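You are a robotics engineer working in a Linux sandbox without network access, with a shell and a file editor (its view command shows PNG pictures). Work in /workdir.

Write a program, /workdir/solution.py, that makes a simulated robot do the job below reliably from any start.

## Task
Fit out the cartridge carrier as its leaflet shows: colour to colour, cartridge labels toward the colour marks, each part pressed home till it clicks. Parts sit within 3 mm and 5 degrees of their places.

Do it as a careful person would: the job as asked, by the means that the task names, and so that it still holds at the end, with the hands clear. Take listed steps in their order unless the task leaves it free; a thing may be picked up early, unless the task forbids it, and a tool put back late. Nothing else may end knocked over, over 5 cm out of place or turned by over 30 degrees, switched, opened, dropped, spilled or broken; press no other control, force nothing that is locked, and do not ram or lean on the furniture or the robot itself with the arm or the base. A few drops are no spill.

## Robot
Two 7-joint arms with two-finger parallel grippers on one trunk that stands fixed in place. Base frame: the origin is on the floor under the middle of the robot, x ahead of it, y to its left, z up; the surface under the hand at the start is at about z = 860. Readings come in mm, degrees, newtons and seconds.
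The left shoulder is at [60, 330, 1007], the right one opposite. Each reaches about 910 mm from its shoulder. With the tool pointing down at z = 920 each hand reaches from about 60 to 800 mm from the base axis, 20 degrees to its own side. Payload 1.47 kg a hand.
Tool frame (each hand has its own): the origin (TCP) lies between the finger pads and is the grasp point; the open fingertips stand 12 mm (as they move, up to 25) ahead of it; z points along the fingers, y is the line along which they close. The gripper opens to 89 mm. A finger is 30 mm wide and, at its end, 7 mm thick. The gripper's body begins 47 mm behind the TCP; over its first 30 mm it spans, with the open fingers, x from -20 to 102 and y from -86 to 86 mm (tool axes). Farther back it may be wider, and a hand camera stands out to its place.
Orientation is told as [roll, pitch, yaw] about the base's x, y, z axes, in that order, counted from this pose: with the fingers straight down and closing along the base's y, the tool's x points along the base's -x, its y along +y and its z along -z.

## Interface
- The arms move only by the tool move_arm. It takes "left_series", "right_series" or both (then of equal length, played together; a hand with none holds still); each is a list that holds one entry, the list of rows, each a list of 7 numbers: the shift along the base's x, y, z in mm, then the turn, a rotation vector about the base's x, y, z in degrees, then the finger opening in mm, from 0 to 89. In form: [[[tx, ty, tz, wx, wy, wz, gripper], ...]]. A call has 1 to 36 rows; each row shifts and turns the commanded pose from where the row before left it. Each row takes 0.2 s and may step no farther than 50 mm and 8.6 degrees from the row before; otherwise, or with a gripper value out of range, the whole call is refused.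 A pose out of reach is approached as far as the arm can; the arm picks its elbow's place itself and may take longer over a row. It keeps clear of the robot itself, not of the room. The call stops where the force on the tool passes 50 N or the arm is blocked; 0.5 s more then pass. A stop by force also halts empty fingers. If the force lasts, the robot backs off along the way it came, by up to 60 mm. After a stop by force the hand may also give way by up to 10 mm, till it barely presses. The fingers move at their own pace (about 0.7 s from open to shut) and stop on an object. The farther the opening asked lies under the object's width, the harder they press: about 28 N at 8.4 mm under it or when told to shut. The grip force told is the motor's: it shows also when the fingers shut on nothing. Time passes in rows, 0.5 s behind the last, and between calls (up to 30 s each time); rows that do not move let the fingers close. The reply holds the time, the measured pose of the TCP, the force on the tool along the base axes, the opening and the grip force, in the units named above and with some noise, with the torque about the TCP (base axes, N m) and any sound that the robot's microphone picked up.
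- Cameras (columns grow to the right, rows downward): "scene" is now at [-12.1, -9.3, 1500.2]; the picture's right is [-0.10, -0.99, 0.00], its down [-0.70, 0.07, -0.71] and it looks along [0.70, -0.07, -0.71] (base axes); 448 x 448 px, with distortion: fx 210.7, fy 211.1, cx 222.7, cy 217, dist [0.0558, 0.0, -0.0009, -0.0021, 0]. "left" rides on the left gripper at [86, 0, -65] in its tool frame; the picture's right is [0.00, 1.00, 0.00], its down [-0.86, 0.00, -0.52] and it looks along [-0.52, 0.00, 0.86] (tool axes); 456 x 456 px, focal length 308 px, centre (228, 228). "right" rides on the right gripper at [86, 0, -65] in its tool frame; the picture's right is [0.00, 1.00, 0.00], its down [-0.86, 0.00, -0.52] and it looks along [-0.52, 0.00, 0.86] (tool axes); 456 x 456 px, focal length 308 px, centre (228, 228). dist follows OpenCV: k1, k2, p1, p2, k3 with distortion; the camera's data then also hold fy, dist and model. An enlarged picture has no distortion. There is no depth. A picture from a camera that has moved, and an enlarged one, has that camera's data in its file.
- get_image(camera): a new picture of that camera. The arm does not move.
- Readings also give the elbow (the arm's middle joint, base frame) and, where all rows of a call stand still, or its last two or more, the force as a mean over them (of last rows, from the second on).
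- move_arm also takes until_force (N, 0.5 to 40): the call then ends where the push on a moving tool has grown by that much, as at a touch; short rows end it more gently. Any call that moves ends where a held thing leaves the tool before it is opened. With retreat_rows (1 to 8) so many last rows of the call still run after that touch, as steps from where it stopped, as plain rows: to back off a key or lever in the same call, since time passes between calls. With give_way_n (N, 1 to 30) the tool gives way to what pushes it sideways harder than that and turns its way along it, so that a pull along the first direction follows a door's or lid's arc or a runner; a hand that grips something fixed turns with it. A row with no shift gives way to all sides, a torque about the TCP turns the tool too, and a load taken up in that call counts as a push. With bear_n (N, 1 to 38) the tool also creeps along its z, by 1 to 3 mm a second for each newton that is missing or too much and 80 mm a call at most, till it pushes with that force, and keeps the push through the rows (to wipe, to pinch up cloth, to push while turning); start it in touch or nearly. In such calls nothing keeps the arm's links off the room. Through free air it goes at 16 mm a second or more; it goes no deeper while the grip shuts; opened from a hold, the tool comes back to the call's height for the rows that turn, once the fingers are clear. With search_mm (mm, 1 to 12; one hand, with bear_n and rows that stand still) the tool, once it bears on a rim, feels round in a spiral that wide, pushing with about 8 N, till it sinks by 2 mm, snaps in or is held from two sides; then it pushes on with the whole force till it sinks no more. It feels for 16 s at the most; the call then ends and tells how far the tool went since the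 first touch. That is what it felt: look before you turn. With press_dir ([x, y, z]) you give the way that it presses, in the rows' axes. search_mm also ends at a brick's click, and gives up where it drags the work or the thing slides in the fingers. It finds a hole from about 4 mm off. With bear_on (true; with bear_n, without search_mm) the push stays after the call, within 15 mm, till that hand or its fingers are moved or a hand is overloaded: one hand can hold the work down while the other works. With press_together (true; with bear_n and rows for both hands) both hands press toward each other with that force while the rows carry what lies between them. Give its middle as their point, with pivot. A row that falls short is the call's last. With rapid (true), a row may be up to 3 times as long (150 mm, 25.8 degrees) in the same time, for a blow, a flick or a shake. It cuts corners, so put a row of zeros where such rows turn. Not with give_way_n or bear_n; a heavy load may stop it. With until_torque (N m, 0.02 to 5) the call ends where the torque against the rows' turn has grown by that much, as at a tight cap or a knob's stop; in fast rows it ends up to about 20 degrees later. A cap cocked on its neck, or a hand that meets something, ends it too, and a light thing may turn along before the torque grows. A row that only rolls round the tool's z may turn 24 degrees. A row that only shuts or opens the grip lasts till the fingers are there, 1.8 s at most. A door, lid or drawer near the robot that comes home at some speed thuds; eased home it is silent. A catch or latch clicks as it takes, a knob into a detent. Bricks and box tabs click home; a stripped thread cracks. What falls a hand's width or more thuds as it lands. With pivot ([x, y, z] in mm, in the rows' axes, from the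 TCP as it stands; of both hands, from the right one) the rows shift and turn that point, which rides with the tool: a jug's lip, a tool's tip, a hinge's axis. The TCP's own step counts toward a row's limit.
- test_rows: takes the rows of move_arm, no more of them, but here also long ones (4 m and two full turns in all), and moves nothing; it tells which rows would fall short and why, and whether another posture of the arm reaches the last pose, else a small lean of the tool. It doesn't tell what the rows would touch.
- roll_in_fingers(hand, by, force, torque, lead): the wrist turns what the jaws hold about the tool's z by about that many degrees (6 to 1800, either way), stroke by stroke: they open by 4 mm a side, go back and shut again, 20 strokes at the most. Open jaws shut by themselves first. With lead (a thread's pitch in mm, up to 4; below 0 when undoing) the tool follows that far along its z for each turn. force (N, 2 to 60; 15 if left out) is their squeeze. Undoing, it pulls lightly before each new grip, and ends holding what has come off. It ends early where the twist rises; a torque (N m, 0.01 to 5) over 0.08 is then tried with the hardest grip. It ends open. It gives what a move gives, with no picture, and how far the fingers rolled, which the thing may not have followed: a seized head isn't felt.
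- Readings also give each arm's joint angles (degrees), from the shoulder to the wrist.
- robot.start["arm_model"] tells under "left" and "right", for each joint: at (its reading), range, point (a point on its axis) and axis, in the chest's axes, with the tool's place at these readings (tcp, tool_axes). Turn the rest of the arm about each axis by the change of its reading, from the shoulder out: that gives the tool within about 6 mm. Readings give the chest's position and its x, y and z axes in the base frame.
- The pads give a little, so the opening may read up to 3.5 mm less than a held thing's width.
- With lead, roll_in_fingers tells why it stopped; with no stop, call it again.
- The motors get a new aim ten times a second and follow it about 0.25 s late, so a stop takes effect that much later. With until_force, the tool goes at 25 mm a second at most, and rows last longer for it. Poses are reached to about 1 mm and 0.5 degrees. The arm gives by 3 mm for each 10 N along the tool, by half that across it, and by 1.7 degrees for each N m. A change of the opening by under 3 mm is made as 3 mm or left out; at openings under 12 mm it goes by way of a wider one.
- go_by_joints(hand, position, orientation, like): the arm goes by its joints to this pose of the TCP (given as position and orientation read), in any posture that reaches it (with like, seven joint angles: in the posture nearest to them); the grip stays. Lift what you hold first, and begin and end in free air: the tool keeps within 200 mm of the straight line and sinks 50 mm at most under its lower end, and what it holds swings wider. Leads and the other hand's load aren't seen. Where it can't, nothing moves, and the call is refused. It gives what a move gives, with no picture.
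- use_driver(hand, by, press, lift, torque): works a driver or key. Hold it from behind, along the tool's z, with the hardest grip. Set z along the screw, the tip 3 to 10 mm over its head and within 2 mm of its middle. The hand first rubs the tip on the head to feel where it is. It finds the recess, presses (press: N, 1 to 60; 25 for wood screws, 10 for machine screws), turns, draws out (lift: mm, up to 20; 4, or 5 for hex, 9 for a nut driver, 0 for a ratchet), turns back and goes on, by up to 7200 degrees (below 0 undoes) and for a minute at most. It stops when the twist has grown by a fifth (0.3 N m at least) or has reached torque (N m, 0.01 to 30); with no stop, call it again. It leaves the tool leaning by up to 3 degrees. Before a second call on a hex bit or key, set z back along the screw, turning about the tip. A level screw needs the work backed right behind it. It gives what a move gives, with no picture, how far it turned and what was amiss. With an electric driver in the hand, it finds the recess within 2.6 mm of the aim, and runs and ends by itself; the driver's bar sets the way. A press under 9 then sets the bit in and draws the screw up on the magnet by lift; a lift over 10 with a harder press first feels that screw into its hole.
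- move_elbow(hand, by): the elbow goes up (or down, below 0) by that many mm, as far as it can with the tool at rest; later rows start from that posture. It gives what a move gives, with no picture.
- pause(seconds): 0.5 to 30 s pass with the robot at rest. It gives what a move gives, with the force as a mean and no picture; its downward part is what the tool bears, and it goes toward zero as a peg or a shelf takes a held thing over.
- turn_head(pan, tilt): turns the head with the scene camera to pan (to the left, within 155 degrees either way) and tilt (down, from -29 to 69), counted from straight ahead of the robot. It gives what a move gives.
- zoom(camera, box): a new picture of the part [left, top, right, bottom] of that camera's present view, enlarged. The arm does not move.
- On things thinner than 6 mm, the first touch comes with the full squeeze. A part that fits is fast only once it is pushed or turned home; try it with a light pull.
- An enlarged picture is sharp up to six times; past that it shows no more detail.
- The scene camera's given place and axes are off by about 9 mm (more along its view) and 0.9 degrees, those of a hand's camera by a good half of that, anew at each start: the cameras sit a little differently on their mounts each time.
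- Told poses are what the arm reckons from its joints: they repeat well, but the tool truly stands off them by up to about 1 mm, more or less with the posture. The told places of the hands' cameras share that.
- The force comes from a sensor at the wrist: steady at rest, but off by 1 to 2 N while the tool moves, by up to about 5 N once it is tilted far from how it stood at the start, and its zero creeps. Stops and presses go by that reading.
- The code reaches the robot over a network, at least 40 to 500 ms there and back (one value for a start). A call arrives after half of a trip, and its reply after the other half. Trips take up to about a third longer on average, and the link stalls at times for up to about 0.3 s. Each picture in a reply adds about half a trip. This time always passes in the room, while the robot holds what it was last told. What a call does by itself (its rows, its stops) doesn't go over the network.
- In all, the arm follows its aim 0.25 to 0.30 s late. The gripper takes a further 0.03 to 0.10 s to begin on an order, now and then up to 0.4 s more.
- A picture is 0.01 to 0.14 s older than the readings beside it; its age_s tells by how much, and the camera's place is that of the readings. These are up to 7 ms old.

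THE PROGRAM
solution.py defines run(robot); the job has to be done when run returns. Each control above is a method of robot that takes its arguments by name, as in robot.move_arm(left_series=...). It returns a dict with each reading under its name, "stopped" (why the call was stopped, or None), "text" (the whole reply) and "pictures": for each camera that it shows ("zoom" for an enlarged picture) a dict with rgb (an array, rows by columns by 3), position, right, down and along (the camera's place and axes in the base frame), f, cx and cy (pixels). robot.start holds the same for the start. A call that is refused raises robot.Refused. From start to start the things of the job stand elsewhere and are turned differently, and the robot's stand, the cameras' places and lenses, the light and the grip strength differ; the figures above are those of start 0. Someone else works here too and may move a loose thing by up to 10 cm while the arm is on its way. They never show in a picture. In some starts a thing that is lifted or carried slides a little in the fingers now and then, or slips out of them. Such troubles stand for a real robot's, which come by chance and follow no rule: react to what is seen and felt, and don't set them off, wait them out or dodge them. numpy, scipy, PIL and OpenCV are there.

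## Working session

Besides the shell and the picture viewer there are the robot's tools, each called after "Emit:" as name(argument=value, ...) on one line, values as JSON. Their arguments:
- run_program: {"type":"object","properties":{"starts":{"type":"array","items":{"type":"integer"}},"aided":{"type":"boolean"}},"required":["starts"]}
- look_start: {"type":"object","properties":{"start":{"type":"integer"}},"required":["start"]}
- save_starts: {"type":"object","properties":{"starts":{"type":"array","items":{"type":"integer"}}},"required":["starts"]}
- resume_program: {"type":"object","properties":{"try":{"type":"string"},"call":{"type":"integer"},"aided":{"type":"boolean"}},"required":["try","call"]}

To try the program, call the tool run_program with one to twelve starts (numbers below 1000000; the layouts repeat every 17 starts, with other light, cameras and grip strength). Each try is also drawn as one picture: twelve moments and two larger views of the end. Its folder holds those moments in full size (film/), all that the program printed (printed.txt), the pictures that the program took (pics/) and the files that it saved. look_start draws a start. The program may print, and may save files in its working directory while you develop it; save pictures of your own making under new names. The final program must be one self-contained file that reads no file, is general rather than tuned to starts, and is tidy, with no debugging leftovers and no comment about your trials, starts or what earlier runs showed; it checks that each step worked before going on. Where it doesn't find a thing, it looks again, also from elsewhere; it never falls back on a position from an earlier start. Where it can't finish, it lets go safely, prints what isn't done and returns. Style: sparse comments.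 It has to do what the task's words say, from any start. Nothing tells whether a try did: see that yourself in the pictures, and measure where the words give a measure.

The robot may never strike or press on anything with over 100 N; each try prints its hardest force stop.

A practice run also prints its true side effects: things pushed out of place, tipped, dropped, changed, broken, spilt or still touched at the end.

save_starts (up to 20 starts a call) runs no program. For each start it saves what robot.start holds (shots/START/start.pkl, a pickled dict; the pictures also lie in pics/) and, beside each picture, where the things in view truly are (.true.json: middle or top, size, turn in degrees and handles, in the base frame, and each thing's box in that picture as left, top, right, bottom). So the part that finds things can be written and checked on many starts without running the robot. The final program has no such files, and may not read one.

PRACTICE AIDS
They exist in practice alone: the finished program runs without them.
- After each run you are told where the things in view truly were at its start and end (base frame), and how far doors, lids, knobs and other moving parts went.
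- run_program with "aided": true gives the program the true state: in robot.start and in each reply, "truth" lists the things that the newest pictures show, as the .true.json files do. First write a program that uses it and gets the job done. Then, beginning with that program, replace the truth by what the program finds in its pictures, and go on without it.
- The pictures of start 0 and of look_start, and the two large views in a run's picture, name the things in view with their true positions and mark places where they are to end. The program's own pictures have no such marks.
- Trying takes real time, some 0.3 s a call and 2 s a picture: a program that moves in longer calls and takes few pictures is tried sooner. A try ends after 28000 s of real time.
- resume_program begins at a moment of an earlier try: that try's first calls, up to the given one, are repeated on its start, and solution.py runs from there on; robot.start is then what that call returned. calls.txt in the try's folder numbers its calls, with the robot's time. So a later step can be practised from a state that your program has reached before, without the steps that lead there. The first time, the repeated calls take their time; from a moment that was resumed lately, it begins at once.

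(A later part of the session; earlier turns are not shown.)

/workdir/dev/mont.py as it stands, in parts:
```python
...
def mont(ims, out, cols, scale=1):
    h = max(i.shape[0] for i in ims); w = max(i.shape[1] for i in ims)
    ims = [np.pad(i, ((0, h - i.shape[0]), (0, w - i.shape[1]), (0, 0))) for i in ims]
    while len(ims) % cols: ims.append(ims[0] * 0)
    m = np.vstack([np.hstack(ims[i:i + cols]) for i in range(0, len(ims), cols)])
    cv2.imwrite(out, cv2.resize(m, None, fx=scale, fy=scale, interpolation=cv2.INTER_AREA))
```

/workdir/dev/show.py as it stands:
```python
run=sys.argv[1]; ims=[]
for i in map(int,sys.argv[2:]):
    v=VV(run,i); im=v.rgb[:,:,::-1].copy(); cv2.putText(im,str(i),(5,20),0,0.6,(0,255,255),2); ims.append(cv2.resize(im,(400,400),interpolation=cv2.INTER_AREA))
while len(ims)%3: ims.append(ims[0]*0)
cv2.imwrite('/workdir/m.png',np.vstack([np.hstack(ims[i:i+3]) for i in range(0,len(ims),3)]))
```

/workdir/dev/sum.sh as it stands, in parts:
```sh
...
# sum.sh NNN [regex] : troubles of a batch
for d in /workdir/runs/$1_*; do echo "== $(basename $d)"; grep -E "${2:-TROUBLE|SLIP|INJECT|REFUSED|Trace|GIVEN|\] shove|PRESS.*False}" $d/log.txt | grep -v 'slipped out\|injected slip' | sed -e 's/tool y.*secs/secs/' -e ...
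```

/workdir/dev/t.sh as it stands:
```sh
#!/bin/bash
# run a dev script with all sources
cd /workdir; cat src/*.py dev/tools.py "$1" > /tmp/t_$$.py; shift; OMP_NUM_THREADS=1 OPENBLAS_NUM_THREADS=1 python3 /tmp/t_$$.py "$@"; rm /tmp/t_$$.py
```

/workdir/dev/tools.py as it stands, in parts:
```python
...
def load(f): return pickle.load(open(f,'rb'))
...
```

Emit:
run_program(starts=[66,69,70,71,73,75,76,77], aided=true)

```text
start 66: the program ran to its end; ended at 3688 s after 1391 calls; force stops 0; side effects: none; picture: runs/024_start66/film.png
truly, at the start (base frame, mm): print head middle [493.0, -323.0, 874.0], turned -105.0 degrees; strip sensor middle [690.0, -100.0, 868.0], turned -136.0 degrees; black cartridge middle [575.0, 140.0, 879.0], turned -50.0 degrees; grey cartridge middle [460.0, 97.0, 875.0], turned -100.0 degrees; blue cartridge middle [505.0, 166.0, 875.0], turned -105.0 degrees; pink cartridge middle [601.0, 210.0, 892.0], turned -95.0 degrees; yellow cartridge middle [601.0, 90.0, 892.0], turned -90.0 degrees; black tube connector middle [453.0, -316.0, 872.0], turned -54.0 degrees; grey tube connector middle [412.0, 35.0, 866.0], turned 179.0 degrees; blue tube connector middle [572.0, -336.0, 872.0], turned -164.0 degrees; pink tube connector middle [636.0, -50.0, 872.0], turned -72.0 degrees; yellow tube connector middle [501.0, 9.0, 872.0], turned 136.0 degrees; clamp bar middle [471.0, -116.0, 872.0], turned -65.0 degrees; carrier body middle [571.0, -65.0, 903.0], turned -90.0 degrees; green job board middle [546.0, -50.0, 867.0], turned -90.0 degrees
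truly, at the end (base frame, mm): print head middle [566.0, -50.0, 878.0], turned -90.0 degrees; strip sensor middle [566.0, -142.0, 882.0], turned 90.0 degrees; black cartridge middle [566.0, -8.0, 913.0], turned -90.0 degrees; grey cartridge middle [569.0, -88.0, 918.0], turned -57.0 degrees; blue cartridge middle [566.0, -54.0, 913.0], turned -90.0 degrees; pink cartridge middle [504.0, -103.0, 875.0], turned 168.0 degrees; yellow cartridge middle [500.0, 130.0, 892.0], turned -1.0 degrees; clamp bar middle [545.0, -50.0, 937.0], turned -98.0 degrees; teal t-shirt middle [558.0, 380.0, 882.0], its own corners (two of the hem, then the upper outer ends) [[507.0, 357.0, 863.0], [562.0, 386.0, 862.0], [590.0, 318.0, 861.0], [514.0, 495.0, 861.0]], the middle of its top edge [603.0, 415.0, 862.0], 22% lying open; folded teal t-shirt middle [561.0, -495.0, 891.0], turned -89.0 degrees; folded teal t-shirt middle [571.0, -491.0, 870.0], turned -91.0 degrees
given up grey cartridge no view of the place
given up blue cartridge it is stuck short of its seat
given up pink cartridge it is stuck short of its seat
given up yellow cartridge the arm falls short
given up pink connector it is stuck short of its seat
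given up white bar it is stuck short of its seat
seated 7 calls 1391 sim 3687.8 real 3137

start 69: the program ran to its end; ended at 2650 s after 1041 calls; force stops 0; side effects: none; picture: runs/024_start69/film.png
truly, at the start (base frame, mm): print head middle [606.0, -273.0, 874.0], turned 112.0 degrees; strip sensor middle [568.0, -208.0, 874.0], turned 164.0 degrees; black cartridge middle [589.0, 142.0, 879.0], turned -39.0 degrees; grey cartridge middle [468.0, -2.0, 875.0], turned 152.0 degrees; blue cartridge middle [469.0, 171.0, 875.0], turned 157.0 degrees; pink cartridge middle [518.0, 168.0, 875.0], turned -8.0 degrees; yellow cartridge middle [503.0, -84.0, 875.0], turned 169.0 degrees; black tube connector middle [499.0, -211.0, 872.0], turned -106.0 degrees; grey tube connector middle [546.0, 91.0, 872.0], turned 8.0 degrees; blue tube connector middle [502.0, -174.0, 872.0], turned -52.0 degrees; pink tube connector middle [665.0, -166.0, 874.0], turned 179.0 degrees; yellow tube connector middle [632.0, -147.0, 872.0], turned 25.0 degrees; clamp bar middle [644.0, -11.0, 872.0], turned 89.0 degrees; green job board middle [546.0, -50.0, 867.0], turned -90.0 degrees; carrier body middle [571.0, -65.0, 903.0], turned -90.0 degrees; teal t-shirt middle [558.0, 380.0, 882.0], its own corners (two of the hem, then the upper outer ends) [[507.0, 357.0, 863.0], [562.0, 386.0, 862.0], [590.0, 318.0, 861.0], [514.0, 495.0, 861.0]], the middle of its top edge [603.0, 415.0, 862.0], 22% lying open
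truly, at the end (base frame, mm): strip sensor middle [567.0, -142.0, 882.0], turned -90.0 degrees; black cartridge middle [567.0, -7.0, 913.0], turned -90.0 degrees; grey cartridge middle [710.0, -3.0, 871.0], turned 19.0 degrees; blue cartridge middle [570.0, -53.0, 924.0], turned -90.0 degrees; pink cartridge middle [566.0, -91.0, 917.0], turned -90.0 degrees; yellow cartridge middle [535.0, 131.0, 892.0], turned -91.0 degrees; clamp bar middle [546.0, -58.0, 953.0], turned 90.0 degrees; teal t-shirt middle [558.0, 380.0, 882.0], its own corners (two of the hem, then the upper outer ends) [[507.0, 357.0, 863.0], [562.0, 386.0, 862.0], [590.0, 318.0, 861.0], [514.0, 495.0, 861.0]], the middle of its top edge [603.0, 415.0, 862.0], 22% lying open; folded teal t-shirt middle [561.0, -494.0, 891.0], turned -89.0 degrees; folded teal t-shirt middle [571.0, -490.0, 870.0], turned -91.0 degrees
given up amber head no view of the place
given up grey cartridge it is stuck short of its seat
given up blue cartridge it is stuck short of its seat
given up pink cartridge it is stuck short of its seat
given up yellow cartridge it is stuck short of its seat
given up black connector there is no way to take it
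given up pink connector it is stuck short of its seat
given up white bar it is stuck short of its seat
seated 5 calls 1041 sim 2649.7 real 2766

start 70: the program ran to its end; ended at 3620 s after 1446 calls; force stops 0; side effects: none; picture: runs/024_start70/film.png
truly, at the start (base frame, mm): print head middle [482.0, -209.0, 874.0], turned 153.0 degrees; strip sensor middle [636.0, -97.0, 874.0], turned 156.0 degrees; black cartridge middle [638.0, 130.0, 879.0], turned -67.0 degrees; grey cartridge middle [457.0, 94.0, 875.0], turned -154.0 degrees; blue cartridge middle [510.0, 214.0, 875.0], turned 80.0 degrees; pink cartridge middle [601.0, 210.0, 892.0], turned -95.0 degrees; yellow cartridge middle [653.0, 33.0, 892.0], turned 171.0 degrees; black tube connector middle [615.0, -233.0, 872.0], turned -19.0 degrees; grey tube connector middle [586.0, -312.0, 872.0], turned 15.0 degrees; blue tube connector middle [417.0, -332.0, 871.0], turned -161.0 degrees; pink tube connector middle [504.0, -151.0, 872.0], turned -108.0 degrees; yellow tube connector middle [473.0, -153.0, 872.0], turned -79.0 degrees; clamp bar middle [468.0, -50.0, 872.0], turned -90.0 degrees; green job board middle [546.0, -50.0, 867.0], turned -90.0 degrees; carrier body middle [571.0, -65.0, 903.0], turned -90.0 degrees; folded teal t-shirt middle [561.0, -494.0, 891.0], turned -89.0 degrees
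truly, at the end (base frame, mm): strip sensor middle [566.0, -141.0, 882.0], turned -90.0 degrees; black cartridge middle [566.0, -7.0, 913.0], turned -90.0 degrees; grey cartridge middle [566.0, -32.0, 913.0], turned -90.0 degrees; blue cartridge middle [566.0, -53.0, 913.0], turned -90.0 degrees; pink cartridge middle [567.0, -74.0, 914.0], turned -89.0 degrees; yellow cartridge middle [567.0, -95.0, 916.0], turned -90.0 degrees; clamp bar middle [549.0, -48.0, 942.0], turned -93.0 degrees; teal t-shirt middle [558.0, 380.0, 882.0], its own corners (two of the hem, then the upper outer ends) [[507.0, 357.0, 863.0], [562.0, 386.0, 862.0], [590.0, 318.0, 861.0], [514.0, 495.0, 861.0]], the middle of its top edge [603.0, 415.0, 862.0], 22% lying open; folded teal t-shirt middle [561.0, -494.0, 891.0], turned -89.0 degrees; folded teal t-shirt middle [571.0, -490.0, 870.0], turned -91.0 degrees
given up yellow cartridge there is no way to take it
given up pink connector it is stuck short of its seat
given up yellow connector None
given up white bar it is stuck short of its seat
seated 9 calls 1446 sim 3619.8 real 3767

start 71: the program ran to its end; ended at 4676 s after 1857 calls; force stops 0; side effects: none; picture: runs/024_start71/film.png
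truly, at the start (base frame, mm): print head middle [700.0, -281.0, 874.0], turned -94.0 degrees; strip sensor middle [685.0, -232.0, 874.0], turned -102.0 degrees; black cartridge middle [533.0, 73.0, 879.0], turned 121.0 degrees; grey cartridge middle [633.0, 183.0, 875.0], turned -56.0 degrees; blue cartridge middle [552.0, 172.0, 875.0], turned -150.0 degrees; pink cartridge middle [706.0, 77.0, 892.0], turned 4.0 degrees; yellow cartridge middle [651.0, 40.0, 892.0], turned -90.0 degrees; black tube connector middle [600.0, 11.0, 872.0], turned 156.0 degrees; grey tube connector middle [658.0, -384.0, 872.0], turned 122.0 degrees; blue tube connector middle [551.0, -349.0, 872.0], turned -133.0 degrees; pink tube connector middle [738.0, -213.0, 866.0], turned 6.0 degrees; yellow tube connector middle [555.0, -311.0, 872.0], turned 75.0 degrees; clamp bar middle [490.0, -152.0, 872.0], turned 85.0 degrees; teal t-shirt middle [608.0, 330.0, 882.0], its own corners (two of the hem, then the upper outer ends) [[557.0, 307.0, 863.0], [612.0, 336.0, 862.0], [640.0, 268.0, 861.0], [564.0, 445.0, 861.0]], the middle of its top edge [653.0, 365.0, 862.0], 22% lying open
truly, at the end (base frame, mm): strip sensor middle [616.0, -191.0, 882.0], turned 90.0 degrees; black cartridge middle [617.0, -55.0, 917.0], turned -90.0 degrees; grey cartridge middle [611.0, -77.0, 927.0], turned -91.0 degrees; blue cartridge middle [614.0, -97.0, 926.0], turned -91.0 degrees; pink cartridge middle [616.0, -128.0, 923.0], turned -90.0 degrees; yellow cartridge middle [618.0, -147.0, 919.0], turned -90.0 degrees; black tube connector middle [706.0, 11.0, 872.0], turned 178.0 degrees; grey tube connector middle [708.0, -78.0, 872.0], turned -179.0 degrees; clamp bar middle [604.0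, -104.0, 951.0], turned -85.0 degrees; teal t-shirt middle [608.0, 330.0, 882.0], its own corners (two of the hem, then the upper outer ends) [[557.0, 307.0, 863.0], [612.0, 336.0, 862.0], [640.0, 268.0, 861.0], [564.0, 445.0, 861.0]], the middle of its top edge [653.0, 365.0, 862.0], 22% lying open; folded teal t-shirt middle [611.0, -544.0, 891.0], turned -89.0 degrees; folded teal t-shirt middle [621.0, -540.0, 870.0], turned -91.0 degrees
given up amber head no view of the place
given up black cartridge the grip missed
given up grey cartridge it is stuck short of its seat
given up blue cartridge it is stuck short of its seat
given up pink cartridge it is stuck short of its seat
given up yellow cartridge it is stuck short of its seat
given up black connector there is no room to put it
given up grey connector it is stuck short of its seat
given up blue connector it is stuck short of its seat
given up pink connector it is stuck short of its seat
given up yellow connector it is stuck short of its seat
given up white bar it is stuck short of its seat
seated 1 calls 1857 sim 4676.4 real 4500

start 73: the program ran to its end; ended at 3232 s after 1515 calls; force stops 0; side effects: none; picture: runs/024_start73/film.png
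truly, at the start (base frame, mm): print head middle [587.0, -258.0, 874.0], turned 49.0 degrees; strip sensor middle [687.0, -197.0, 868.0], turned 173.0 degrees; black cartridge middle [689.0, 111.0, 886.0], turned 179.0 degrees; grey cartridge middle [620.0, 111.0, 875.0], turned -116.0 degrees; blue cartridge middle [456.0, 149.0, 875.0], turned -64.0 degrees; pink cartridge middle [504.0, 21.0, 875.0], turned -161.0 degrees; yellow cartridge middle [492.0, -162.0, 875.0], turned 161.0 degrees; black tube connector middle [450.0, -337.0, 872.0], turned -79.0 degrees; grey tube connector middle [558.0, -308.0, 872.0], turned 147.0 degrees; blue tube connector middle [458.0, -19.0, 872.0], turned 80.0 degrees; pink tube connector middle [456.0, -83.0, 872.0], turned -27.0 degrees; yellow tube connector middle [511.0, -238.0, 872.0], turned 23.0 degrees; clamp bar middle [405.0, -257.0, 866.0], turned 96.0 degrees; green job board middle [546.0, -50.0, 867.0], turned -90.0 degrees; carrier body middle [571.0, -65.0, 903.0], turned -90.0 degrees
truly, at the end (base frame, mm): strip sensor middle [567.0, -141.0, 882.0], turned -90.0 degrees; black cartridge middle [567.0, -7.0, 913.0], turned -90.0 degrees; grey cartridge middle [567.0, -32.0, 913.0], turned -90.0 degrees; blue cartridge middle [567.0, -53.0, 913.0], turned -90.0 degrees; pink cartridge middle [567.0, -74.0, 913.0], turned -90.0 degrees; yellow cartridge middle [567.0, -95.0, 913.0], turned -90.0 degrees; clamp bar middle [535.0, 160.0, 872.0], turned 10.0 degrees; teal t-shirt middle [558.0, 380.0, 882.0], its own corners (two of the hem, then the upper outer ends) [[507.0, 357.0, 863.0], [562.0, 386.0, 862.0], [590.0, 318.0, 861.0], [514.0, 495.0, 861.0]], the middle of its top edge [603.0, 415.0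, 862.0], 22% lying open; folded teal t-shirt middle [561.0, -495.0, 891.0], turned -89.0 degrees; folded teal t-shirt middle [571.0, -491.0, 870.0], turned -91.0 degrees
given up white bar it does not go home
seated 12 calls 1515 sim 3232.3 real 2995

start 75: the program ran to its end; ended at 3528 s after 1483 calls; force stops 0; side effects: none; picture: runs/024_start75/film.png
truly, at the start (base frame, mm): print head middle [470.0, -223.0, 874.0], turned 112.0 degrees; strip sensor middle [536.0, -305.0, 874.0], turned -167.0 degrees; black cartridge middle [636.0, 95.0, 879.0], turned 171.0 degrees; grey cartridge middle [513.0, 140.0, 875.0], turned -36.0 degrees; blue cartridge middle [696.0, 154.0, 872.0], turned 16.0 degrees; pink cartridge middle [461.0, 29.0, 875.0], turned 160.0 degrees; yellow cartridge middle [630.0, 6.0, 875.0], turned 102.0 degrees; black tube connector middle [459.0, -373.0, 872.0], turned -153.0 degrees; grey tube connector middle [690.0, -254.0, 866.0], turned 81.0 degrees; blue tube connector middle [626.0, -300.0, 872.0], turned -13.0 degrees; pink tube connector middle [500.0, -122.0, 872.0], turned 72.0 degrees; yellow tube connector middle [633.0, -153.0, 872.0], turned 149.0 degrees; clamp bar middle [468.0, -100.0, 872.0], turned -90.0 degrees; teal t-shirt middle [558.0, 330.0, 882.0], its own corners (two of the hem, then the upper outer ends) [[507.0, 307.0, 863.0], [562.0, 336.0, 862.0], [590.0, 268.0, 861.0], [514.0, 445.0, 861.0]], the middle of its top edge [603.0, 365.0, 862.0], 22% lying open; green job board middle [546.0, -100.0, 867.0], turned -90.0 degrees; carrier body middle [571.0, -115.0, 903.0], turned -90.0 degrees
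truly, at the end (base frame, mm): black cartridge middle [567.0, -57.0, 913.0], turned -90.0 degrees; grey cartridge middle [567.0, -82.0, 913.0], turned -90.0 degrees; blue cartridge middle [567.0, -103.0, 913.0], turned -90.0 degrees; pink cartridge middle [567.0, -124.0, 913.0], turned -90.0 degrees; yellow cartridge middle [567.0, -145.0, 913.0], turned -90.0 degrees; clamp bar middle [537.0, 110.0, 872.0], turned -154.0 degrees; teal t-shirt middle [558.0, 330.0, 882.0], its own corners (two of the hem, then the upper outer ends) [[507.0, 307.0, 863.0], [562.0, 336.0, 862.0], [590.0, 268.0, 861.0], [514.0, 445.0, 861.0]], the middle of its top edge [603.0, 365.0, 862.0], 22% lying open; folded teal t-shirt middle [561.0, -545.0, 891.0], turned -89.0 degrees; folded teal t-shirt middle [571.0, -541.0, 870.0], turned -91.0 degrees
given up orange sensor there is no way to take it
given up white bar it does not go home
seated 11 calls 1483 sim 3527.7 real 3383

start 76: the program ran to its end; ended at 2944 s after 1139 calls; force stops 0; side effects: none; picture: runs/024_start76/film.png
truly, at the start (base frame, mm): print head middle [475.0, -288.0, 874.0], turned 56.0 degrees; strip sensor middle [690.0, -193.0, 868.0], turned 125.0 degrees; black cartridge middle [449.0, 97.0, 879.0], turned 14.0 degrees; grey cartridge middle [694.0, -74.0, 872.0], turned 1.0 degrees; blue cartridge middle [637.0, 150.0, 875.0], turned 95.0 degrees; pink cartridge middle [634.0, 14.0, 875.0], turned -6.0 degrees; yellow cartridge middle [534.0, 138.0, 875.0], turned -71.0 degrees; black tube connector middle [374.0, -37.0, 866.0], turned 69.0 degrees; grey tube connector middle [521.0, -344.0, 872.0], turned 165.0 degrees; blue tube connector middle [470.0, -202.0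, 872.0], turned 117.0 degrees; pink tube connector middle [417.0, -193.0, 871.0], turned -180.0 degrees; yellow tube connector middle [569.0, -332.0, 872.0], turned 28.0 degrees; clamp bar middle [445.0, -91.0, 872.0], turned -83.0 degrees; green job board middle [546.0, -50.0, 867.0], turned -90.0 degrees; carrier body middle [571.0, -65.0, 903.0], turned -90.0 degrees; folded teal t-shirt middle [561.0, -494.0, 891.0], turned -89.0 degrees
truly, at the end (base frame, mm): strip sensor middle [567.0, -142.0, 882.0], turned 90.0 degrees; black cartridge middle [567.0, -8.0, 913.0], turned -90.0 degrees; grey cartridge middle [567.0, -33.0, 913.0], turned -90.0 degrees; blue cartridge middle [567.0, -54.0, 913.0], turned -90.0 degrees; pink cartridge middle [567.0, -75.0, 913.0], turned -90.0 degrees; yellow cartridge middle [567.0, -96.0, 913.0], turned -90.0 degrees; clamp bar middle [554.0, -50.0, 937.0], turned 90.0 degrees; teal t-shirt middle [558.0, 380.0, 882.0], its own corners (two of the hem, then the upper outer ends) [[507.0, 357.0, 863.0], [562.0, 386.0, 862.0], [590.0, 318.0, 861.0], [514.0, 495.0, 861.0]], the middle of its top edge [603.0, 415.0, 862.0], 22% lying open; folded teal t-shirt middle [561.0, -494.0, 891.0], turned -89.0 degrees; folded teal t-shirt middle [571.0, -490.0, 870.0], turned -91.0 degrees
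given up amber head no view of the place
given up grey cartridge it is stuck short of its seat
given up blue cartridge it is stuck short of its seat
seated 10 calls 1139 sim 2943.6 real 2617

start 77: the program ran to its end; ended at 2990 s after 1112 calls; force stops 0; side effects: none; picture: runs/024_start77/film.png
truly, at the start (base frame, mm): print head middle [549.0, -299.0, 874.0], turned 2.0 degrees; strip sensor middle [491.0, -148.0, 874.0], turned -111.0 degrees; black cartridge middle [635.0, 4.0, 879.0], turned -5.0 degrees; grey cartridge middle [460.0, 179.0, 875.0], turned 168.0 degrees; blue cartridge middle [536.0, 189.0, 875.0], turned 3.0 degrees; pink cartridge middle [612.0, 170.0, 875.0], turned 176.0 degrees; yellow cartridge middle [614.0, 101.0, 875.0], turned 77.0 degrees; black tube connector middle [645.0, -121.0, 872.0], turned -9.0 degrees; grey tube connector middle [437.0, -203.0, 872.0], turned 155.0 degrees; blue tube connector middle [554.0, -220.0, 872.0], turned 84.0 degrees; pink tube connector middle [653.0, -202.0, 872.0], turned -116.0 degrees; yellow tube connector middle [404.0, -87.0, 866.0], turned -25.0 degrees; clamp bar middle [450.0, -19.0, 872.0], turned -103.0 degrees; green job board middle [546.0, -50.0, 867.0], turned -90.0 degrees; carrier body middle [571.0, -65.0, 903.0], turned -90.0 degrees
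truly, at the end (base frame, mm): strip sensor middle [567.0, -141.0, 882.0], turned 90.0 degrees; black cartridge middle [567.0, -7.0, 913.0], turned -90.0 degrees; grey cartridge middle [567.0, -32.0, 913.0], turned -90.0 degrees; blue cartridge middle [567.0, -53.0, 913.0], turned -90.0 degrees; pink cartridge middle [567.0, -74.0, 913.0], turned -90.0 degrees; yellow cartridge middle [567.0, -95.0, 913.0], turned -90.0 degrees; clamp bar middle [555.0, -49.0, 937.0], turned 90.0 degrees; teal t-shirt middle [558.0, 380.0, 882.0], its own corners (two of the hem, then the upper outer ends) [[507.0, 357.0, 863.0], [562.0, 386.0, 862.0], [590.0, 318.0, 861.0], [514.0, 495.0, 861.0]], the middle of its top edge [603.0, 415.0, 862.0], 22% lying open; folded teal t-shirt middle [561.0, -494.0, 891.0], turned -89.0 degrees; folded teal t-shirt middle [571.0, -490.0, 870.0], turned -91.0 degrees
seated 13 calls 1112 sim 2989.7 real 2565
```

```bash
cd /workdir && python3 dev/mine.py 024 0 | cut -c1-330; for s in 66 69 70 71 73 75 76; do echo "== $s"; sed '/GIVEN/q' runs/024_start$s/log.txt | grep -E "INJECT|SLIP|TROUBLE|GIVEN" | grep -v "injected slip" | tail -9 | sed 's/  */ /g' | cut -c1-70 | tr '\n' ';'; echo; done
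```

```text
024_start66 amb.hea:F#F ora.sen:htF#htF gre.car:tF# blu.car:tF#hF pin.car:hF yel.car:F!FFF!FF!F bla.con:tF#F gre.con:>hhtF blu.con:htF pin.con:htFF yel.con:tF#h>>hF whi.bar:hF#F surveys 4 byj 17
024_start69 amb.hea:F# yel.car:htFh bla.con:tF#>>>>>>> pin.con:htF#hF whi.bar:hF#>htF yel.con:htF surveys 2 byj 8
024_start70 ora.sen:htF#tF pin.car:hF yel.car:hF#>>>>>>> gre.con:tF#hF blu.con:>htF#htF pin.con:htF#htF yel.con:tFF!tFFFF!h whi.bar:F#tF surveys 1 byj 8
024_start71 amb.hea:hF#h bla.car:htF#hhthhh gre.car:ht!tF#htF blu.car:tFF!F pin.car:hF#htF yel.car:hF bla.con:tFFFFFFF gre.con:tF#htF blu.con:tF#F pin.con:htFF whi.bar:F#>hF surveys 1 byj 7
024_start73 amb.hea:F#FF ora.sen:ht!tF bla.car:hF#ttF pin.car:htF yel.car:h!tF bla.con:htF blu.con:tF#tF pin.con:htF#htF!F yel.con:tF!htF whi.bar:hF#FFFFFFF surveys 1 byj 10
024_start75 amb.hea:F#F ora.sen:tF#>>>>>>> bla.car:htF pin.car:htF yel.car:tF!F bla.con:tF#htFF gre.con:htF blu.con:tF#tFF yel.con:htF pin.con:htF!htFF whi.bar:F#hFFFFFFF surveys 1 byj 9
024_start76 amb.hea:F#hhhth yel.car:htF ora.sen:htF#tF bla.car:tF#F pin.car:htF bla.con:tF#htF gre.con:htF blu.con:tF#tF pin.con:>>htF#htF whi.bar:F#hF surveys 1 byj 12
024_start77 amb.hea:F!F ora.sen:tF#tF bla.car:ht!F#htF pin.car:htF yel.car:htF bla.con:htF!htF gre.con:htF#F blu.con:htF pin.con:htF yel.con:htF whi.bar:F#>hF surveys 3 byj 10
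== 66
[317 844] INJECT grey cartridge [ -5.1 31.6 106.2];[325 861] TROUBLE in locate no view of the place;[326 878] TROUBLE in locate no view of the place;[327 879] TROUBLE in locate no view of the place;[328 881] TROUBLE in locate no view of the place;[329 882] TROUBLE in locate no view of the place;[330 884] TROUBLE in locate no view of the place;[331 886] TROUBLE in locate no view of the place;[331 886] GIVEN UP grey cartridge no view of the place;
== 69
[64 191] INJECT amber head [-5.5 15.3 57.7];[117 369] TROUBLE in locate no view of the place;[118 387] TROUBLE in locate no view of the place;[119 389] TROUBLE in locate no view of the place;[120 390] TROUBLE in locate no view of the place;[121 392] TROUBLE in locate no view of the place;[122 394] TROUBLE in locate no view of the place;[123 395] TROUBLE in locate no view of the place;[123 395] GIVEN UP amber head no view of the place;
== 70
[403 972] INJECT yellow cartridge [ -5. -31. 111.9];[418 1021] TROUBLE in choose_shove there is no way to take it;[431 1082] TROUBLE in choose_shove there is no way to take it;[445 1142] TROUBLE in choose_shove there is no way to take it;[458 1202] TROUBLE in choose_shove there is no way to take it;[471 1262] TROUBLE in choose_shove there is no way to take it;[484 1319] TROUBLE in choose_shove there is no way to take it;[500 1382] TROUBLE in choose_shove there is no way to take it;[500 1382] GIVEN UP yellow cartridge there is no way to take it;
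== 71
[87 265] INJECT amber head [-5.5 14.7 58.1];[101 320] TROUBLE in choose_place there is no room to put it;[116 401] TROUBLE in pick it is not where it was;[123 417] TROUBLE in locate no view of the place;[124 423] TROUBLE in locate no view of the place;[125 424] TROUBLE in locate no view of the place;[126 426] TROUBLE in locate no view of the place;[127 428] TROUBLE in locate no view of the place;[127 428] GIVEN UP amber head no view of the place;
== 73
[1050 2390] INJECT white bar [-35.3 15.6 96.2];[1120 2507] TROUBLE in insert it does not go home;[1185 2626] TROUBLE in insert it does not go home;[1247 2741] TROUBLE in insert it does not go home;[1311 2858] TROUBLE in insert it does not go home;[1375 2974] TROUBLE in insert it does not go home;[1439 3091] TROUBLE in insert it does not go home;[1507 3212] TROUBLE in insert it does not go home;[1507 3212] GIVEN UP white bar it does not go home;
== 75
[65 203] INJECT amber head [-81.4 14.4 60.9];[132 362] INJECT orange sensor [-21.7 -76.4 92.5];[165 484] TROUBLE in choose_shove there is no way to take it;[172 527] TROUBLE in choose_shove there is no way to take it;[179 574] TROUBLE in choose_shove there is no way to take it;[186 621] TROUBLE in choose_shove there is no way to take it;[193 668] TROUBLE in choose_shove there is no way to take it;[200 716] TROUBLE in choose_shove there is no way to take it;[200 716] GIVEN UP orange sensor there is no way to take it;
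== 76
[64 208] INJECT amber head [-4.5 14.7 58.4];[84 286] TROUBLE in pick it is not where it was;[98 332] TROUBLE in pick the grip missed;[108 369] TROUBLE in pick it is not where it was;[117 399] TROUBLE in pick it is not where it was;[126 438] TROUBLE in pick it is not where it was;[158 526] TROUBLE in locate no view of the place;[159 542] TROUBLE in locate no view of the place;[159 542] GIVEN UP amber head no view of the place;
```

```bash
cd /workdir && cat dev/lg.sh; W=150 dev/lg.sh 024_start66 317 326; echo; W=150 dev/lg.sh 024_start69 64 118 | grep -v recognise; echo;  W=150 dev/lg.sh 024_start71 87 124 | grep -v recognise
```

```text
#!/bin/bash
# lg.sh RUN [from] [to] : compact log
grep -v ' pic [0-9]* [lr]$' /workdir/runs/$1/log.txt | grep -v -e recognise -e ' register ' | awk -v a=${2:-0} -v b=${3:-99999} '{n=substr($1,2)+0} /^\[/{last=n} last>=a && last<=b' | sed -e 's/stopped in row \([0-9]*\) ([a-z]* hand): the force on the tool changed.*/TOUCH/' -e "s/{'until_force': \([0-9]*\)}/uf\1/" -e "s/{'bear_n': \([0-9]*\), 'search_mm.*\]}/search\1/" -e 's/; the commanded pose.*//' -e 's/  */ /g' | cut -c1-${W:-200}
[317 844] move r {} [566.3 -39.5 999.4] F [-0.1 0.5 -0.2] w 74.9 g 0.1 | 
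[317 844] INJECT grey cartridge [ -5.1 31.6 106.2]
[317 844] TROUBLE in travel injected slip
[317 844] recover
[318 845] locate grey cartridge
[325 861] search Finder grey cartridge 
[325 861] tumbled grey cartridge pic 77 1 0.84 [150.5 35.9 881.1] true-est [ 421.3 -103.3 32.7] tilt 90/72
[325 861] tumbled grey cartridge pic 77 1 0.89 [162.3 251.7 887. ] true-est [ 409.1 -320.3 26.6] tilt 90/70
[325 861] tumbled grey cartridge pic 77 3 0.06 [613.7 88.8 953. ] true-est [ -48.7 -156.1 -35.4] tilt 90/130
[325 861] search Tumbled grey cartridge 0.69 [162 251 887] 0.64 [150 35 881]
[325 861] TROUBLE in locate no view of the place
[325 861] recover
[326 878] locate grey cartridge
[326 878] TROUBLE in locate no view of the place
[326 878] recover

[64 191] move r {} [566. -49.2 947.8] F [-0.3 0.3 0. ] w 68.6 g 0.2 | 
[64 191] INJECT amber head [-5.5 15.3 57.7]
[64 191] TROUBLE in travel injected slip
[64 191] recover
[65 192] locate amber head
[72 205] search Finder amber head 
[72 205] tumbled amber head pic 24 3 0.25 [511.9 -81.7 875.2] true-est [57.1 31.7 8.8] tilt 90/171
[72 205] tumbled amber head pic 24 3 0.24 [585.1 -51.6 875.3] true-est [-16.1 1.6 8.7] tilt 90/170
[72 205] tumbled amber head pic 24 3 0.05 [ 614.7 -145.3 879.1] true-est [-45.7 95.3 4.9] tilt 90/160
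[72 205] search Tumbled amber head 0.25 [511 -81 875] 0.24 [585 -51 875]
[78 246] tumbled amber head pic 27 3 0.55 [508.6 -84.3 879.7] true-est [60.4 34.3 4.3] tilt 90/165
[78 246] inspect amber head True pic 27 [508.6 -84.3 879.7] [0.1, -0.2, -1.0] true-est [60.4 34.3 4.3] tilt 90/165
[78 246] blocker amber head -> yellow cartridge
[78 246] locate yellow cartridge
[82 277] inspect yellow cartridge True pic 29 [499. -82.2 874.9] [0.9, -0.4, 0.0] true-est [ 0.2 -0.4 0.1] tilt 90/90
[82 277] choose_place -> (T[367. -76.5 886.8] z[0.19, -0.07, -0.98], [ 0.7 -0. 0.2 2.1 -0.2 0.9 0.7], [376.1 -79.9 859.9])
[82 277] pick <shift yellow cartridge left w50 o64 at [489.9 -78.7 892.8] lean 12 yaw 159>
[85 296] by_joints right [ 330. -420. 1119.9]
[94 312] put_down <shift yellow cartridge left w50 o64 at [489.9 -78.7 892.8] lean 12 yaw 159> T[367. -76.5 886.8] z[0.19, -0.07, -0.98] [ 0.7 -0. 0.2
[96 314] held pic 31 0.74 [ 0.2 -0. -0.1] [ 0.2 -0.5 -0.2] true-est [-0.3 -0.5 -0. ] tilt 90/91
[98 318] move l uf3 [368.7 -77.2 887.5] F [ 0.2 -0.1 0.6] w 49.9 g 27.7 | TOUCH
[100 321] locate amber head
[106 333] by_joints left [ 508.6 -104.2 1013. ]
[110 339] tumbled amber head pic 34 3 0.21 [487.1 -77.4 967.7] true-est [ 81.9 27.4 -83.7] tilt 90/131
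[110 339] inspect amber head False pic 34 [508.6 -84.3 879.7] [0.1, -0.2, -1.0] true-est [60.4 34.3 4.3] tilt 90/165
[117 369] search Finder amber head 
[117 369] tumbled amber head pic 37 1 0.72 [156.7 -48.7 884.9] true-est [412.3 -1.3 -0.9] tilt 90/143
[117 369] tumbled amber head pic 37 3 0.24 [563.5 -39.5 931.5] true-est [ 5.5 -10.5 -47.5] tilt 90/115
[117 369] tumbled amber head pic 37 3 0.28 [557.2 -38.1 919.6] true-est [ 11.8 -11.9 -35.6] tilt 90/115
[117 369] search Tumbled amber head 0.52 [156 -48 884] 0.28 [557 -38 919] 0.24 [563 -39 931]
[117 369] TROUBLE in locate no view of the place
[117 369] recover
[118 387] locate amber head
[118 387] TROUBLE in locate no view of the place
[118 387] recover

[87 265] move r {} [ 615.5 -100.1 949.7] F [0. 0.5 0. ] w 68.9 g 0.0 | 
[87 265] INJECT amber head [-5.5 14.7 58.1]
[87 265] TROUBLE in travel injected slip
[87 265] recover
[88 266] locate amber head
[95 284] search Finder amber head 
[95 284] tumbled amber head pic 28 3 0.37 [ 614.6 -101. 887.2] true-est [ 1.4 2. -1.2] tilt 102/180
[95 284] tumbled amber head pic 28 3 0.39 [ 620.9 -101.5 878.5] true-est [-4.9 2.5 7.5] tilt 102/176
[95 284] tumbled amber head pic 28 3 0.51 [608.4 -79.7 917.5] true-est [ 7.6 -19.3 -31.5] tilt 102/112
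[95 284] search Tumbled amber head 0.51 [608 -79 917] 0.39 [ 620 -101 878] 0.37 [ 614 -101 887]
[101 320] tumbled amber head pic 31 3 0.47 [605.6 -89.5 911.7] true-est [ 10.4 -9.5 -25.7] tilt 102/133
[101 320] inspect amber head True pic 31 [605.6 -89.5 911.7] [0.7, -0.1, -0.7] true-est [ 10.4 -9.5 -25.7] tilt 102/133
[101 320] TROUBLE in choose_place there is no room to put it
[101 320] recover
[102 334] locate amber head
[108 348] search Finder amber head 
[108 348] tumbled amber head pic 34 3 0.39 [620.5 -99.2 879.1] true-est [-4.5 0.2 6.9] tilt 102/171
[108 348] tumbled amber head pic 34 3 0.50 [606.6 -77.6 917.7] true-est [ 9.4 -21.4 -31.7] tilt 102/114
[108 348] tumbled amber head pic 34 3 0.38 [ 615.5 -100.2 886.5] true-est [ 0.5 1.2 -0.5] tilt 102/125
[108 348] search Tumbled amber head 0.50 [606 -77 917] 0.39 [620 -99 879] 0.38 [ 615 -100 886]
[114 380] tumbled amber head pic 37 3 0.48 [605.5 -89.9 911.5] true-est [ 10.5 -9.1 -25.5] tilt 102/132
[114 380] inspect amber head True pic 37 [605.5 -89.9 911.5] [0.7, -0.1, -0.7] true-est [ 10.5 -9.1 -25.5] tilt 102/132
[114 380] choose_place -> (T[ 654.7 -292.5 903.3] z[-0.02, -0.62, -0.78], [ 0.6 0.7 -0.3 1.2 -0.4 1.5 1.9], [ 654.8 -310. 866.6])
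[114 380] pick <shift amber head right w44 o50 at [605.4 -86.8 939.3] lean 8 yaw -178>
[116 401] TROUBLE in pick it is not where it was
[116 401] recover
[117 403] locate amber head
[123 417] search Finder amber head 
[123 417] tumbled amber head pic 41 1 0.65 [202.4 -26.3 876.2] true-est [413.6 -72.7 9.8] tilt 102/151
[123 417] tumbled amber head pic 41 1 0.96 [212. 172. 876.5] true-est [ 404. -271. 9.5] tilt 102/157
[123 417] search Tumbled amber head 0.76 [211 171 876] 0.45 [202 -26 876]
[123 417] TROUBLE in locate no view of the place
[123 417] recover
[124 423] locate amber head
[124 423] TROUBLE in locate no view of the place
[124 423] recover
```

```bash
cd /workdir && grep -H SLIP runs/024_*/log.txt | sed -e 's/runs.024_start//; s/.log.txt//; s/tool y.*secs/secs/; s/  */ /g'; dev/t.sh dev/show.py 024_start69 22 23 24 35 36 37; cp m.png m0.png;  dev/t.sh dev/show.py 024_start66 75 76 77
```

```text
66:[517 1341] SLIP yellow cartridge fit part at [485.4 9.5 918.6] secs since grip 4.5
66:[596 1540] SLIP yellow cartridge shift part at [501. 130.9 948.9] secs since grip 22.7
66:[647 1679] SLIP yellow cartridge shift part at [501.5 130.8 909.4] secs since grip 17.2
70:[1037 2674] SLIP yellow connector fit part at [583.5 95.1 909.1] secs since grip 3.6
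70:[1301 3297] SLIP yellow connector fit part at [654.5 -62.9 910.1] secs since grip 5.3
71:[374 1217] SLIP grey cartridge stand part at [425.5 21.1 907. ] secs since grip 5.8
71:[607 1751] SLIP blue cartridge fit part at [515.8 82. 917.9] secs since grip 1.9
73:[147 351] SLIP orange sensor stand part at [310.4 -20.5 896.4] secs since grip 7.6
73:[494 1194] SLIP yellow cartridge shift part at [570.1 130.8 903.8] secs since grip 5.1
73:[878 2031] SLIP pink connector fit part at [ 617.6 -202.2 909.2] secs since grip 3.6
73:[944 2161] SLIP yellow connector fit part at [ 654.5 -122.9 912.5] secs since grip 4.0
75:[474 1382] SLIP yellow cartridge fit part at [571.3 79.5 917. ] secs since grip 1.1
75:[866 2309] SLIP pink connector fit part at [654.3 -58.4 908.7] secs since grip 4.8
77:[63 217] SLIP amber head fit part at [ 486.8 -188.7 904.5] secs since grip 3.9
77:[216 592] SLIP black cartridge stand part at [311.4 132.7 915. ] secs since grip 6.5
77:[609 1628] SLIP black connector fit part at [585.4 -7.6 973.3] secs since grip 6.3
```

View /workdir/m0.png

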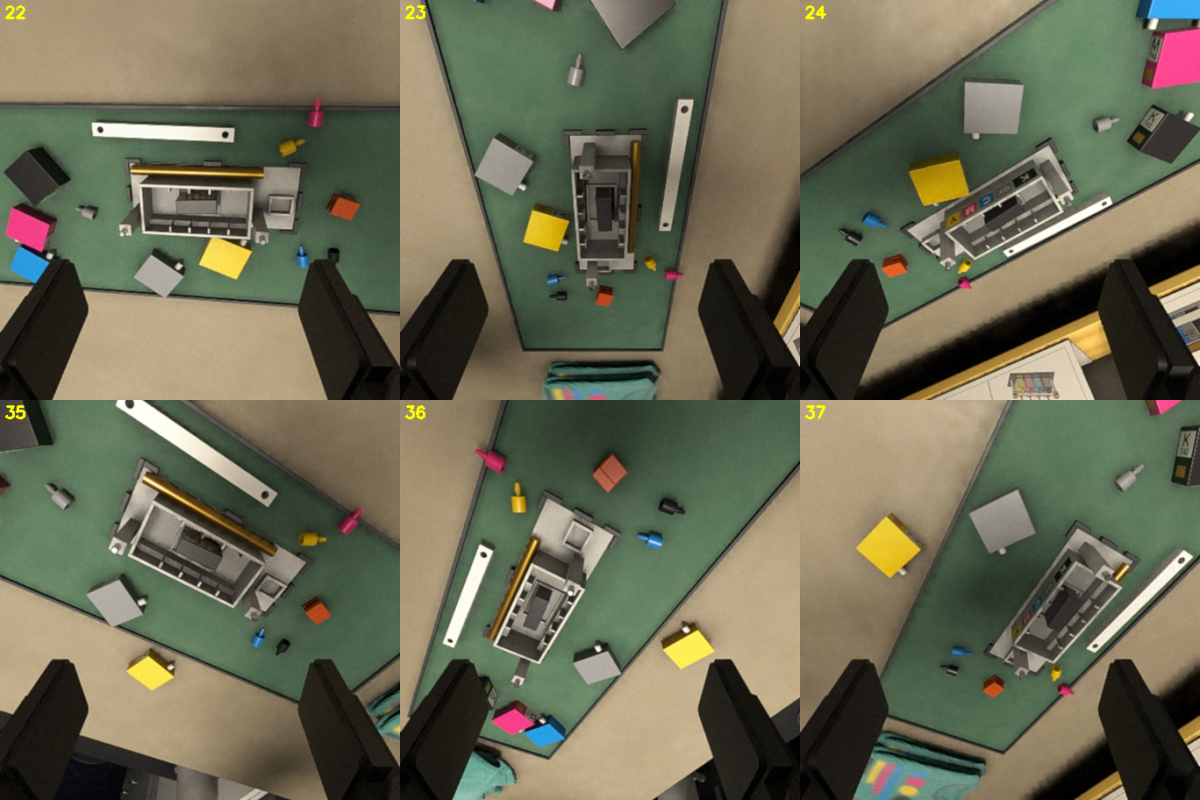

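View /workdir/m.png

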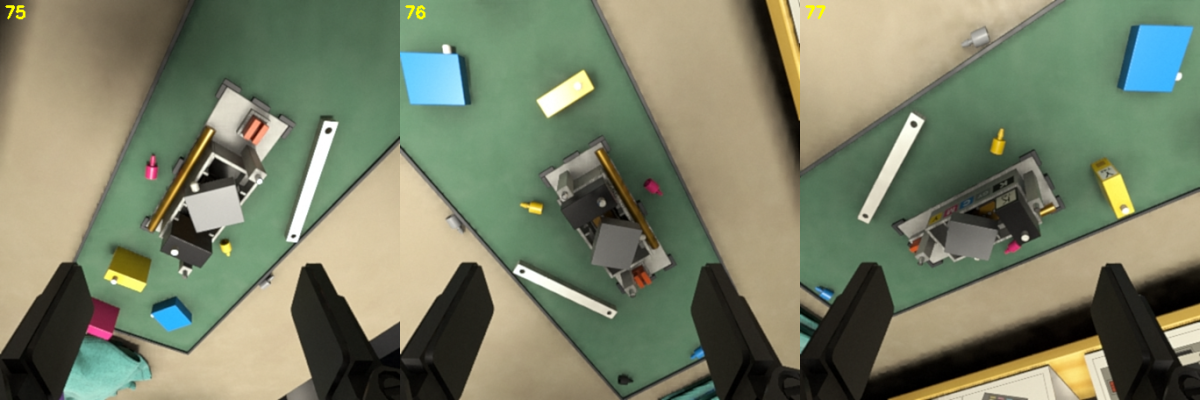

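```bash
cd /workdir && W=170 dev/lg.sh 024_start70 403 418 | grep -E "inspect|search|TROUB"; W=170 dev/lg.sh 024_start75 132 165 | grep -E "inspect|search|TROUB"; W=170 dev/lg.sh 024_start73 1050 1120 | grep -E "inspect|search|TROUB|PRESS|held"; grep "inspect white" runs/024_start75/log.txt | head -4 | cut -c1-150; cat > dev/show2.py <<'E'
ims=[]
for s in sys.argv[1:]:
    run,i=s.split(':'); v=VV(run,int(i)); im=v.rgb[:,:,::-1].copy(); cv2.putText(im,s[-9:],(5,20),0,0.6,(0,255,255),2); ims.append(cv2.resize(im,(400,400),interpolation=cv2.INTER_AREA))
mont(ims,'/workdir/m.png',3)
E
python3 -c "
import pickle
p=pickle.load(open('runs/024_start69/v023.pkl','rb')); t=p['truth']; t=t.get('things',t) if isinstance(t,dict) else t
print([x for x in t if 'head' in x['name']])"
```

```text
[403 972] TROUBLE in travel injected slip
[411 987] search Finder yellow cartridge 
[411 987] search Tumbled yellow cartridge 1.22 [564 -96 912]
[418 1021] inspect yellow cartridge True pic 97 [564.7 -96.3 913.2] [0.7, 0.0, 0.7] true-est [-0.5 0.3 -0.1] tilt 44/44
[418 1021] TROUBLE in choose_shove there is no way to take it
[132 362] TROUBLE in travel injected slip
[140 376] search Finder orange sensor 
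[140 376] search Tumbled orange sensor 0.84 [ 583 -172 888]
[146 399] inspect orange sensor True pic 43 [ 583.8 -172. 889.3] [-0.2, -1.0, 0.2] true-est [-0.8 -1. -5.3] tilt 36/81
[159 459] search Finder orange sensor 
[159 459] search Tumbled orange sensor 0.85 [ 574 -166 884]
[165 484] inspect orange sensor True pic 49 [ 574.5 -167.4 881.6] [0.0, -0.0, 1.0] true-est [0.5 1.4 0.4] tilt 0/0
[165 484] TROUBLE in choose_shove there is no way to take it
[1050 2390] TROUBLE in travel injected slip
[1058 2405] search Finder white bar 0.64 [507 -81 871]
[1064 2422] inspect white bar True pic 232 [507.6 -81.8 872.3] [-0.2, -0.0, 1.0] true-est [ 1.4 -0.2 2.7] tilt 147/13
[1074 2438] held pic 234 0.24 [-0.5 0.6 -0.5] [ 0.2 0. -0.3] true-est [ 1.6 -1.6 1.4] tilt 164/0
[1082 2450] move r {'bear_n': 11, 'press_dir': [0, 0, -1], 'search_mm': 4} [553.7 -43.6 962.2] F [ 0.1 -0.8 1.1] w 14.8 g 27.6 | the right tool went since the first touch
[1087 2460] PRESS white bar False off goal [ 0.1 -1.3 -3. 0.5 -1. -0.2]
[1092 2466] held pic 236 0.65 [-0.9 -0. -3.1] [ 0.1 1.1 -0.3] true-est [ 0.6 -2.2 -0.4] tilt 179/1
[1103 2483] PRESS white bar False off goal [-0.5 0.9 -0.3 -0.5 -1. 0.2]
[1108 2489] held pic 238 0.70 [-0. -0. -0.2] [ 0.1 0.2 -0. ] true-est [-0.5 -1.5 0.2] tilt 179/0
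[1117 2504] PRESS white bar False off goal [-0.3 1.2 -0.1 -0.4 -1.3 0.2]
[1120 2507] TROUBLE in insert it does not go home
[999 2597]   inspect white bar True pic 231 [ 468.1 -101.1  871.9] [0.0, 0.0, 1.0] true-est [-0.1  1.1  0.1] tilt 0/0
[1021 2646]   inspect white bar True pic 237 [ 499.8 -127.1  874.1] [-0.0, 0.0, 1.0] true-est [ 0.2  1.1 -0.1] tilt 177/1
[1041 2694]   inspect white bar True pic 241 [571.9 108.7 871.9] [0.0, 0.0, 1.0] true-est [0.1 0.3 0.1] tilt 180/0
[1103 2812]   inspect white bar True pic 251 [536.7 110.5 871.9] [-0.0, 0.0, 1.0] true-est [0.3 0.5 0.1] tilt 180/0
[{'name': 'print head', 'centre': [569.0, -50.0, 884.0], 'size': [44.0, 28.0, 16.0], 'yaw': 94.0, 'tilt': 90, 'foot_top_z': [870.0, 898.0]}]
```

```bash
cd /workdir && dev/t.sh dev/show2.py 024_start70:95 024_start70:96 024_start70:97 024_start75:47 024_start75:48 024_start75:49 024_start75:230 024_start75:240 024_start75:241; grep -E "PRESS white|search_mm" runs/024_start75/log.txt | tail -6 | cut -c1-330; grep -E "PRESS white" runs/022*/log.txt | cut -c1-150 | head -3; ls start0/pics
```

```text
[1382 3343]   PRESS white bar False off goal [ 0.3  1.   0.3 -0.2 -1.2  0.1]
[1396 3364]   PRESS white bar False off goal [ 0.   0.7 -0.2  1.3 -1.8  0.1]
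[1410 3385]   PRESS white bar False off goal [ 0.3  0.9  0.3 -0.1 -1.3 -0.1]
[1444 3460]   PRESS white bar False off goal [-0.1  0.7  1.1  0.1 -1.4 -0.1]
[1458 3482]   PRESS white bar False off goal [-0.8  0.4  0.9  0.2 -2.1  0. ]
[1472 3502]   PRESS white bar False off goal [-1.   0.3  0.7  0.  -2.   0.4]
runs/022_start34/log.txt:[753 1788]   PRESS white bar True off goal [-0.1 -0.5  1.1 -0.2 -0.4 -0.3]
runs/022_start38/log.txt:[824 1826]   PRESS white bar True off goal [ 0.2 -0.6  1.9 -0.7 -0.5 -0.2]
runs/022_start40/log.txt:[672 1477]   PRESS white bar True off goal [-0.   0.2  0.9 -0.3 -0.3 -0.2]
000_left.json
000_left.png
000_right.json
000_right.png
000_scene.json
000_scene.png
```

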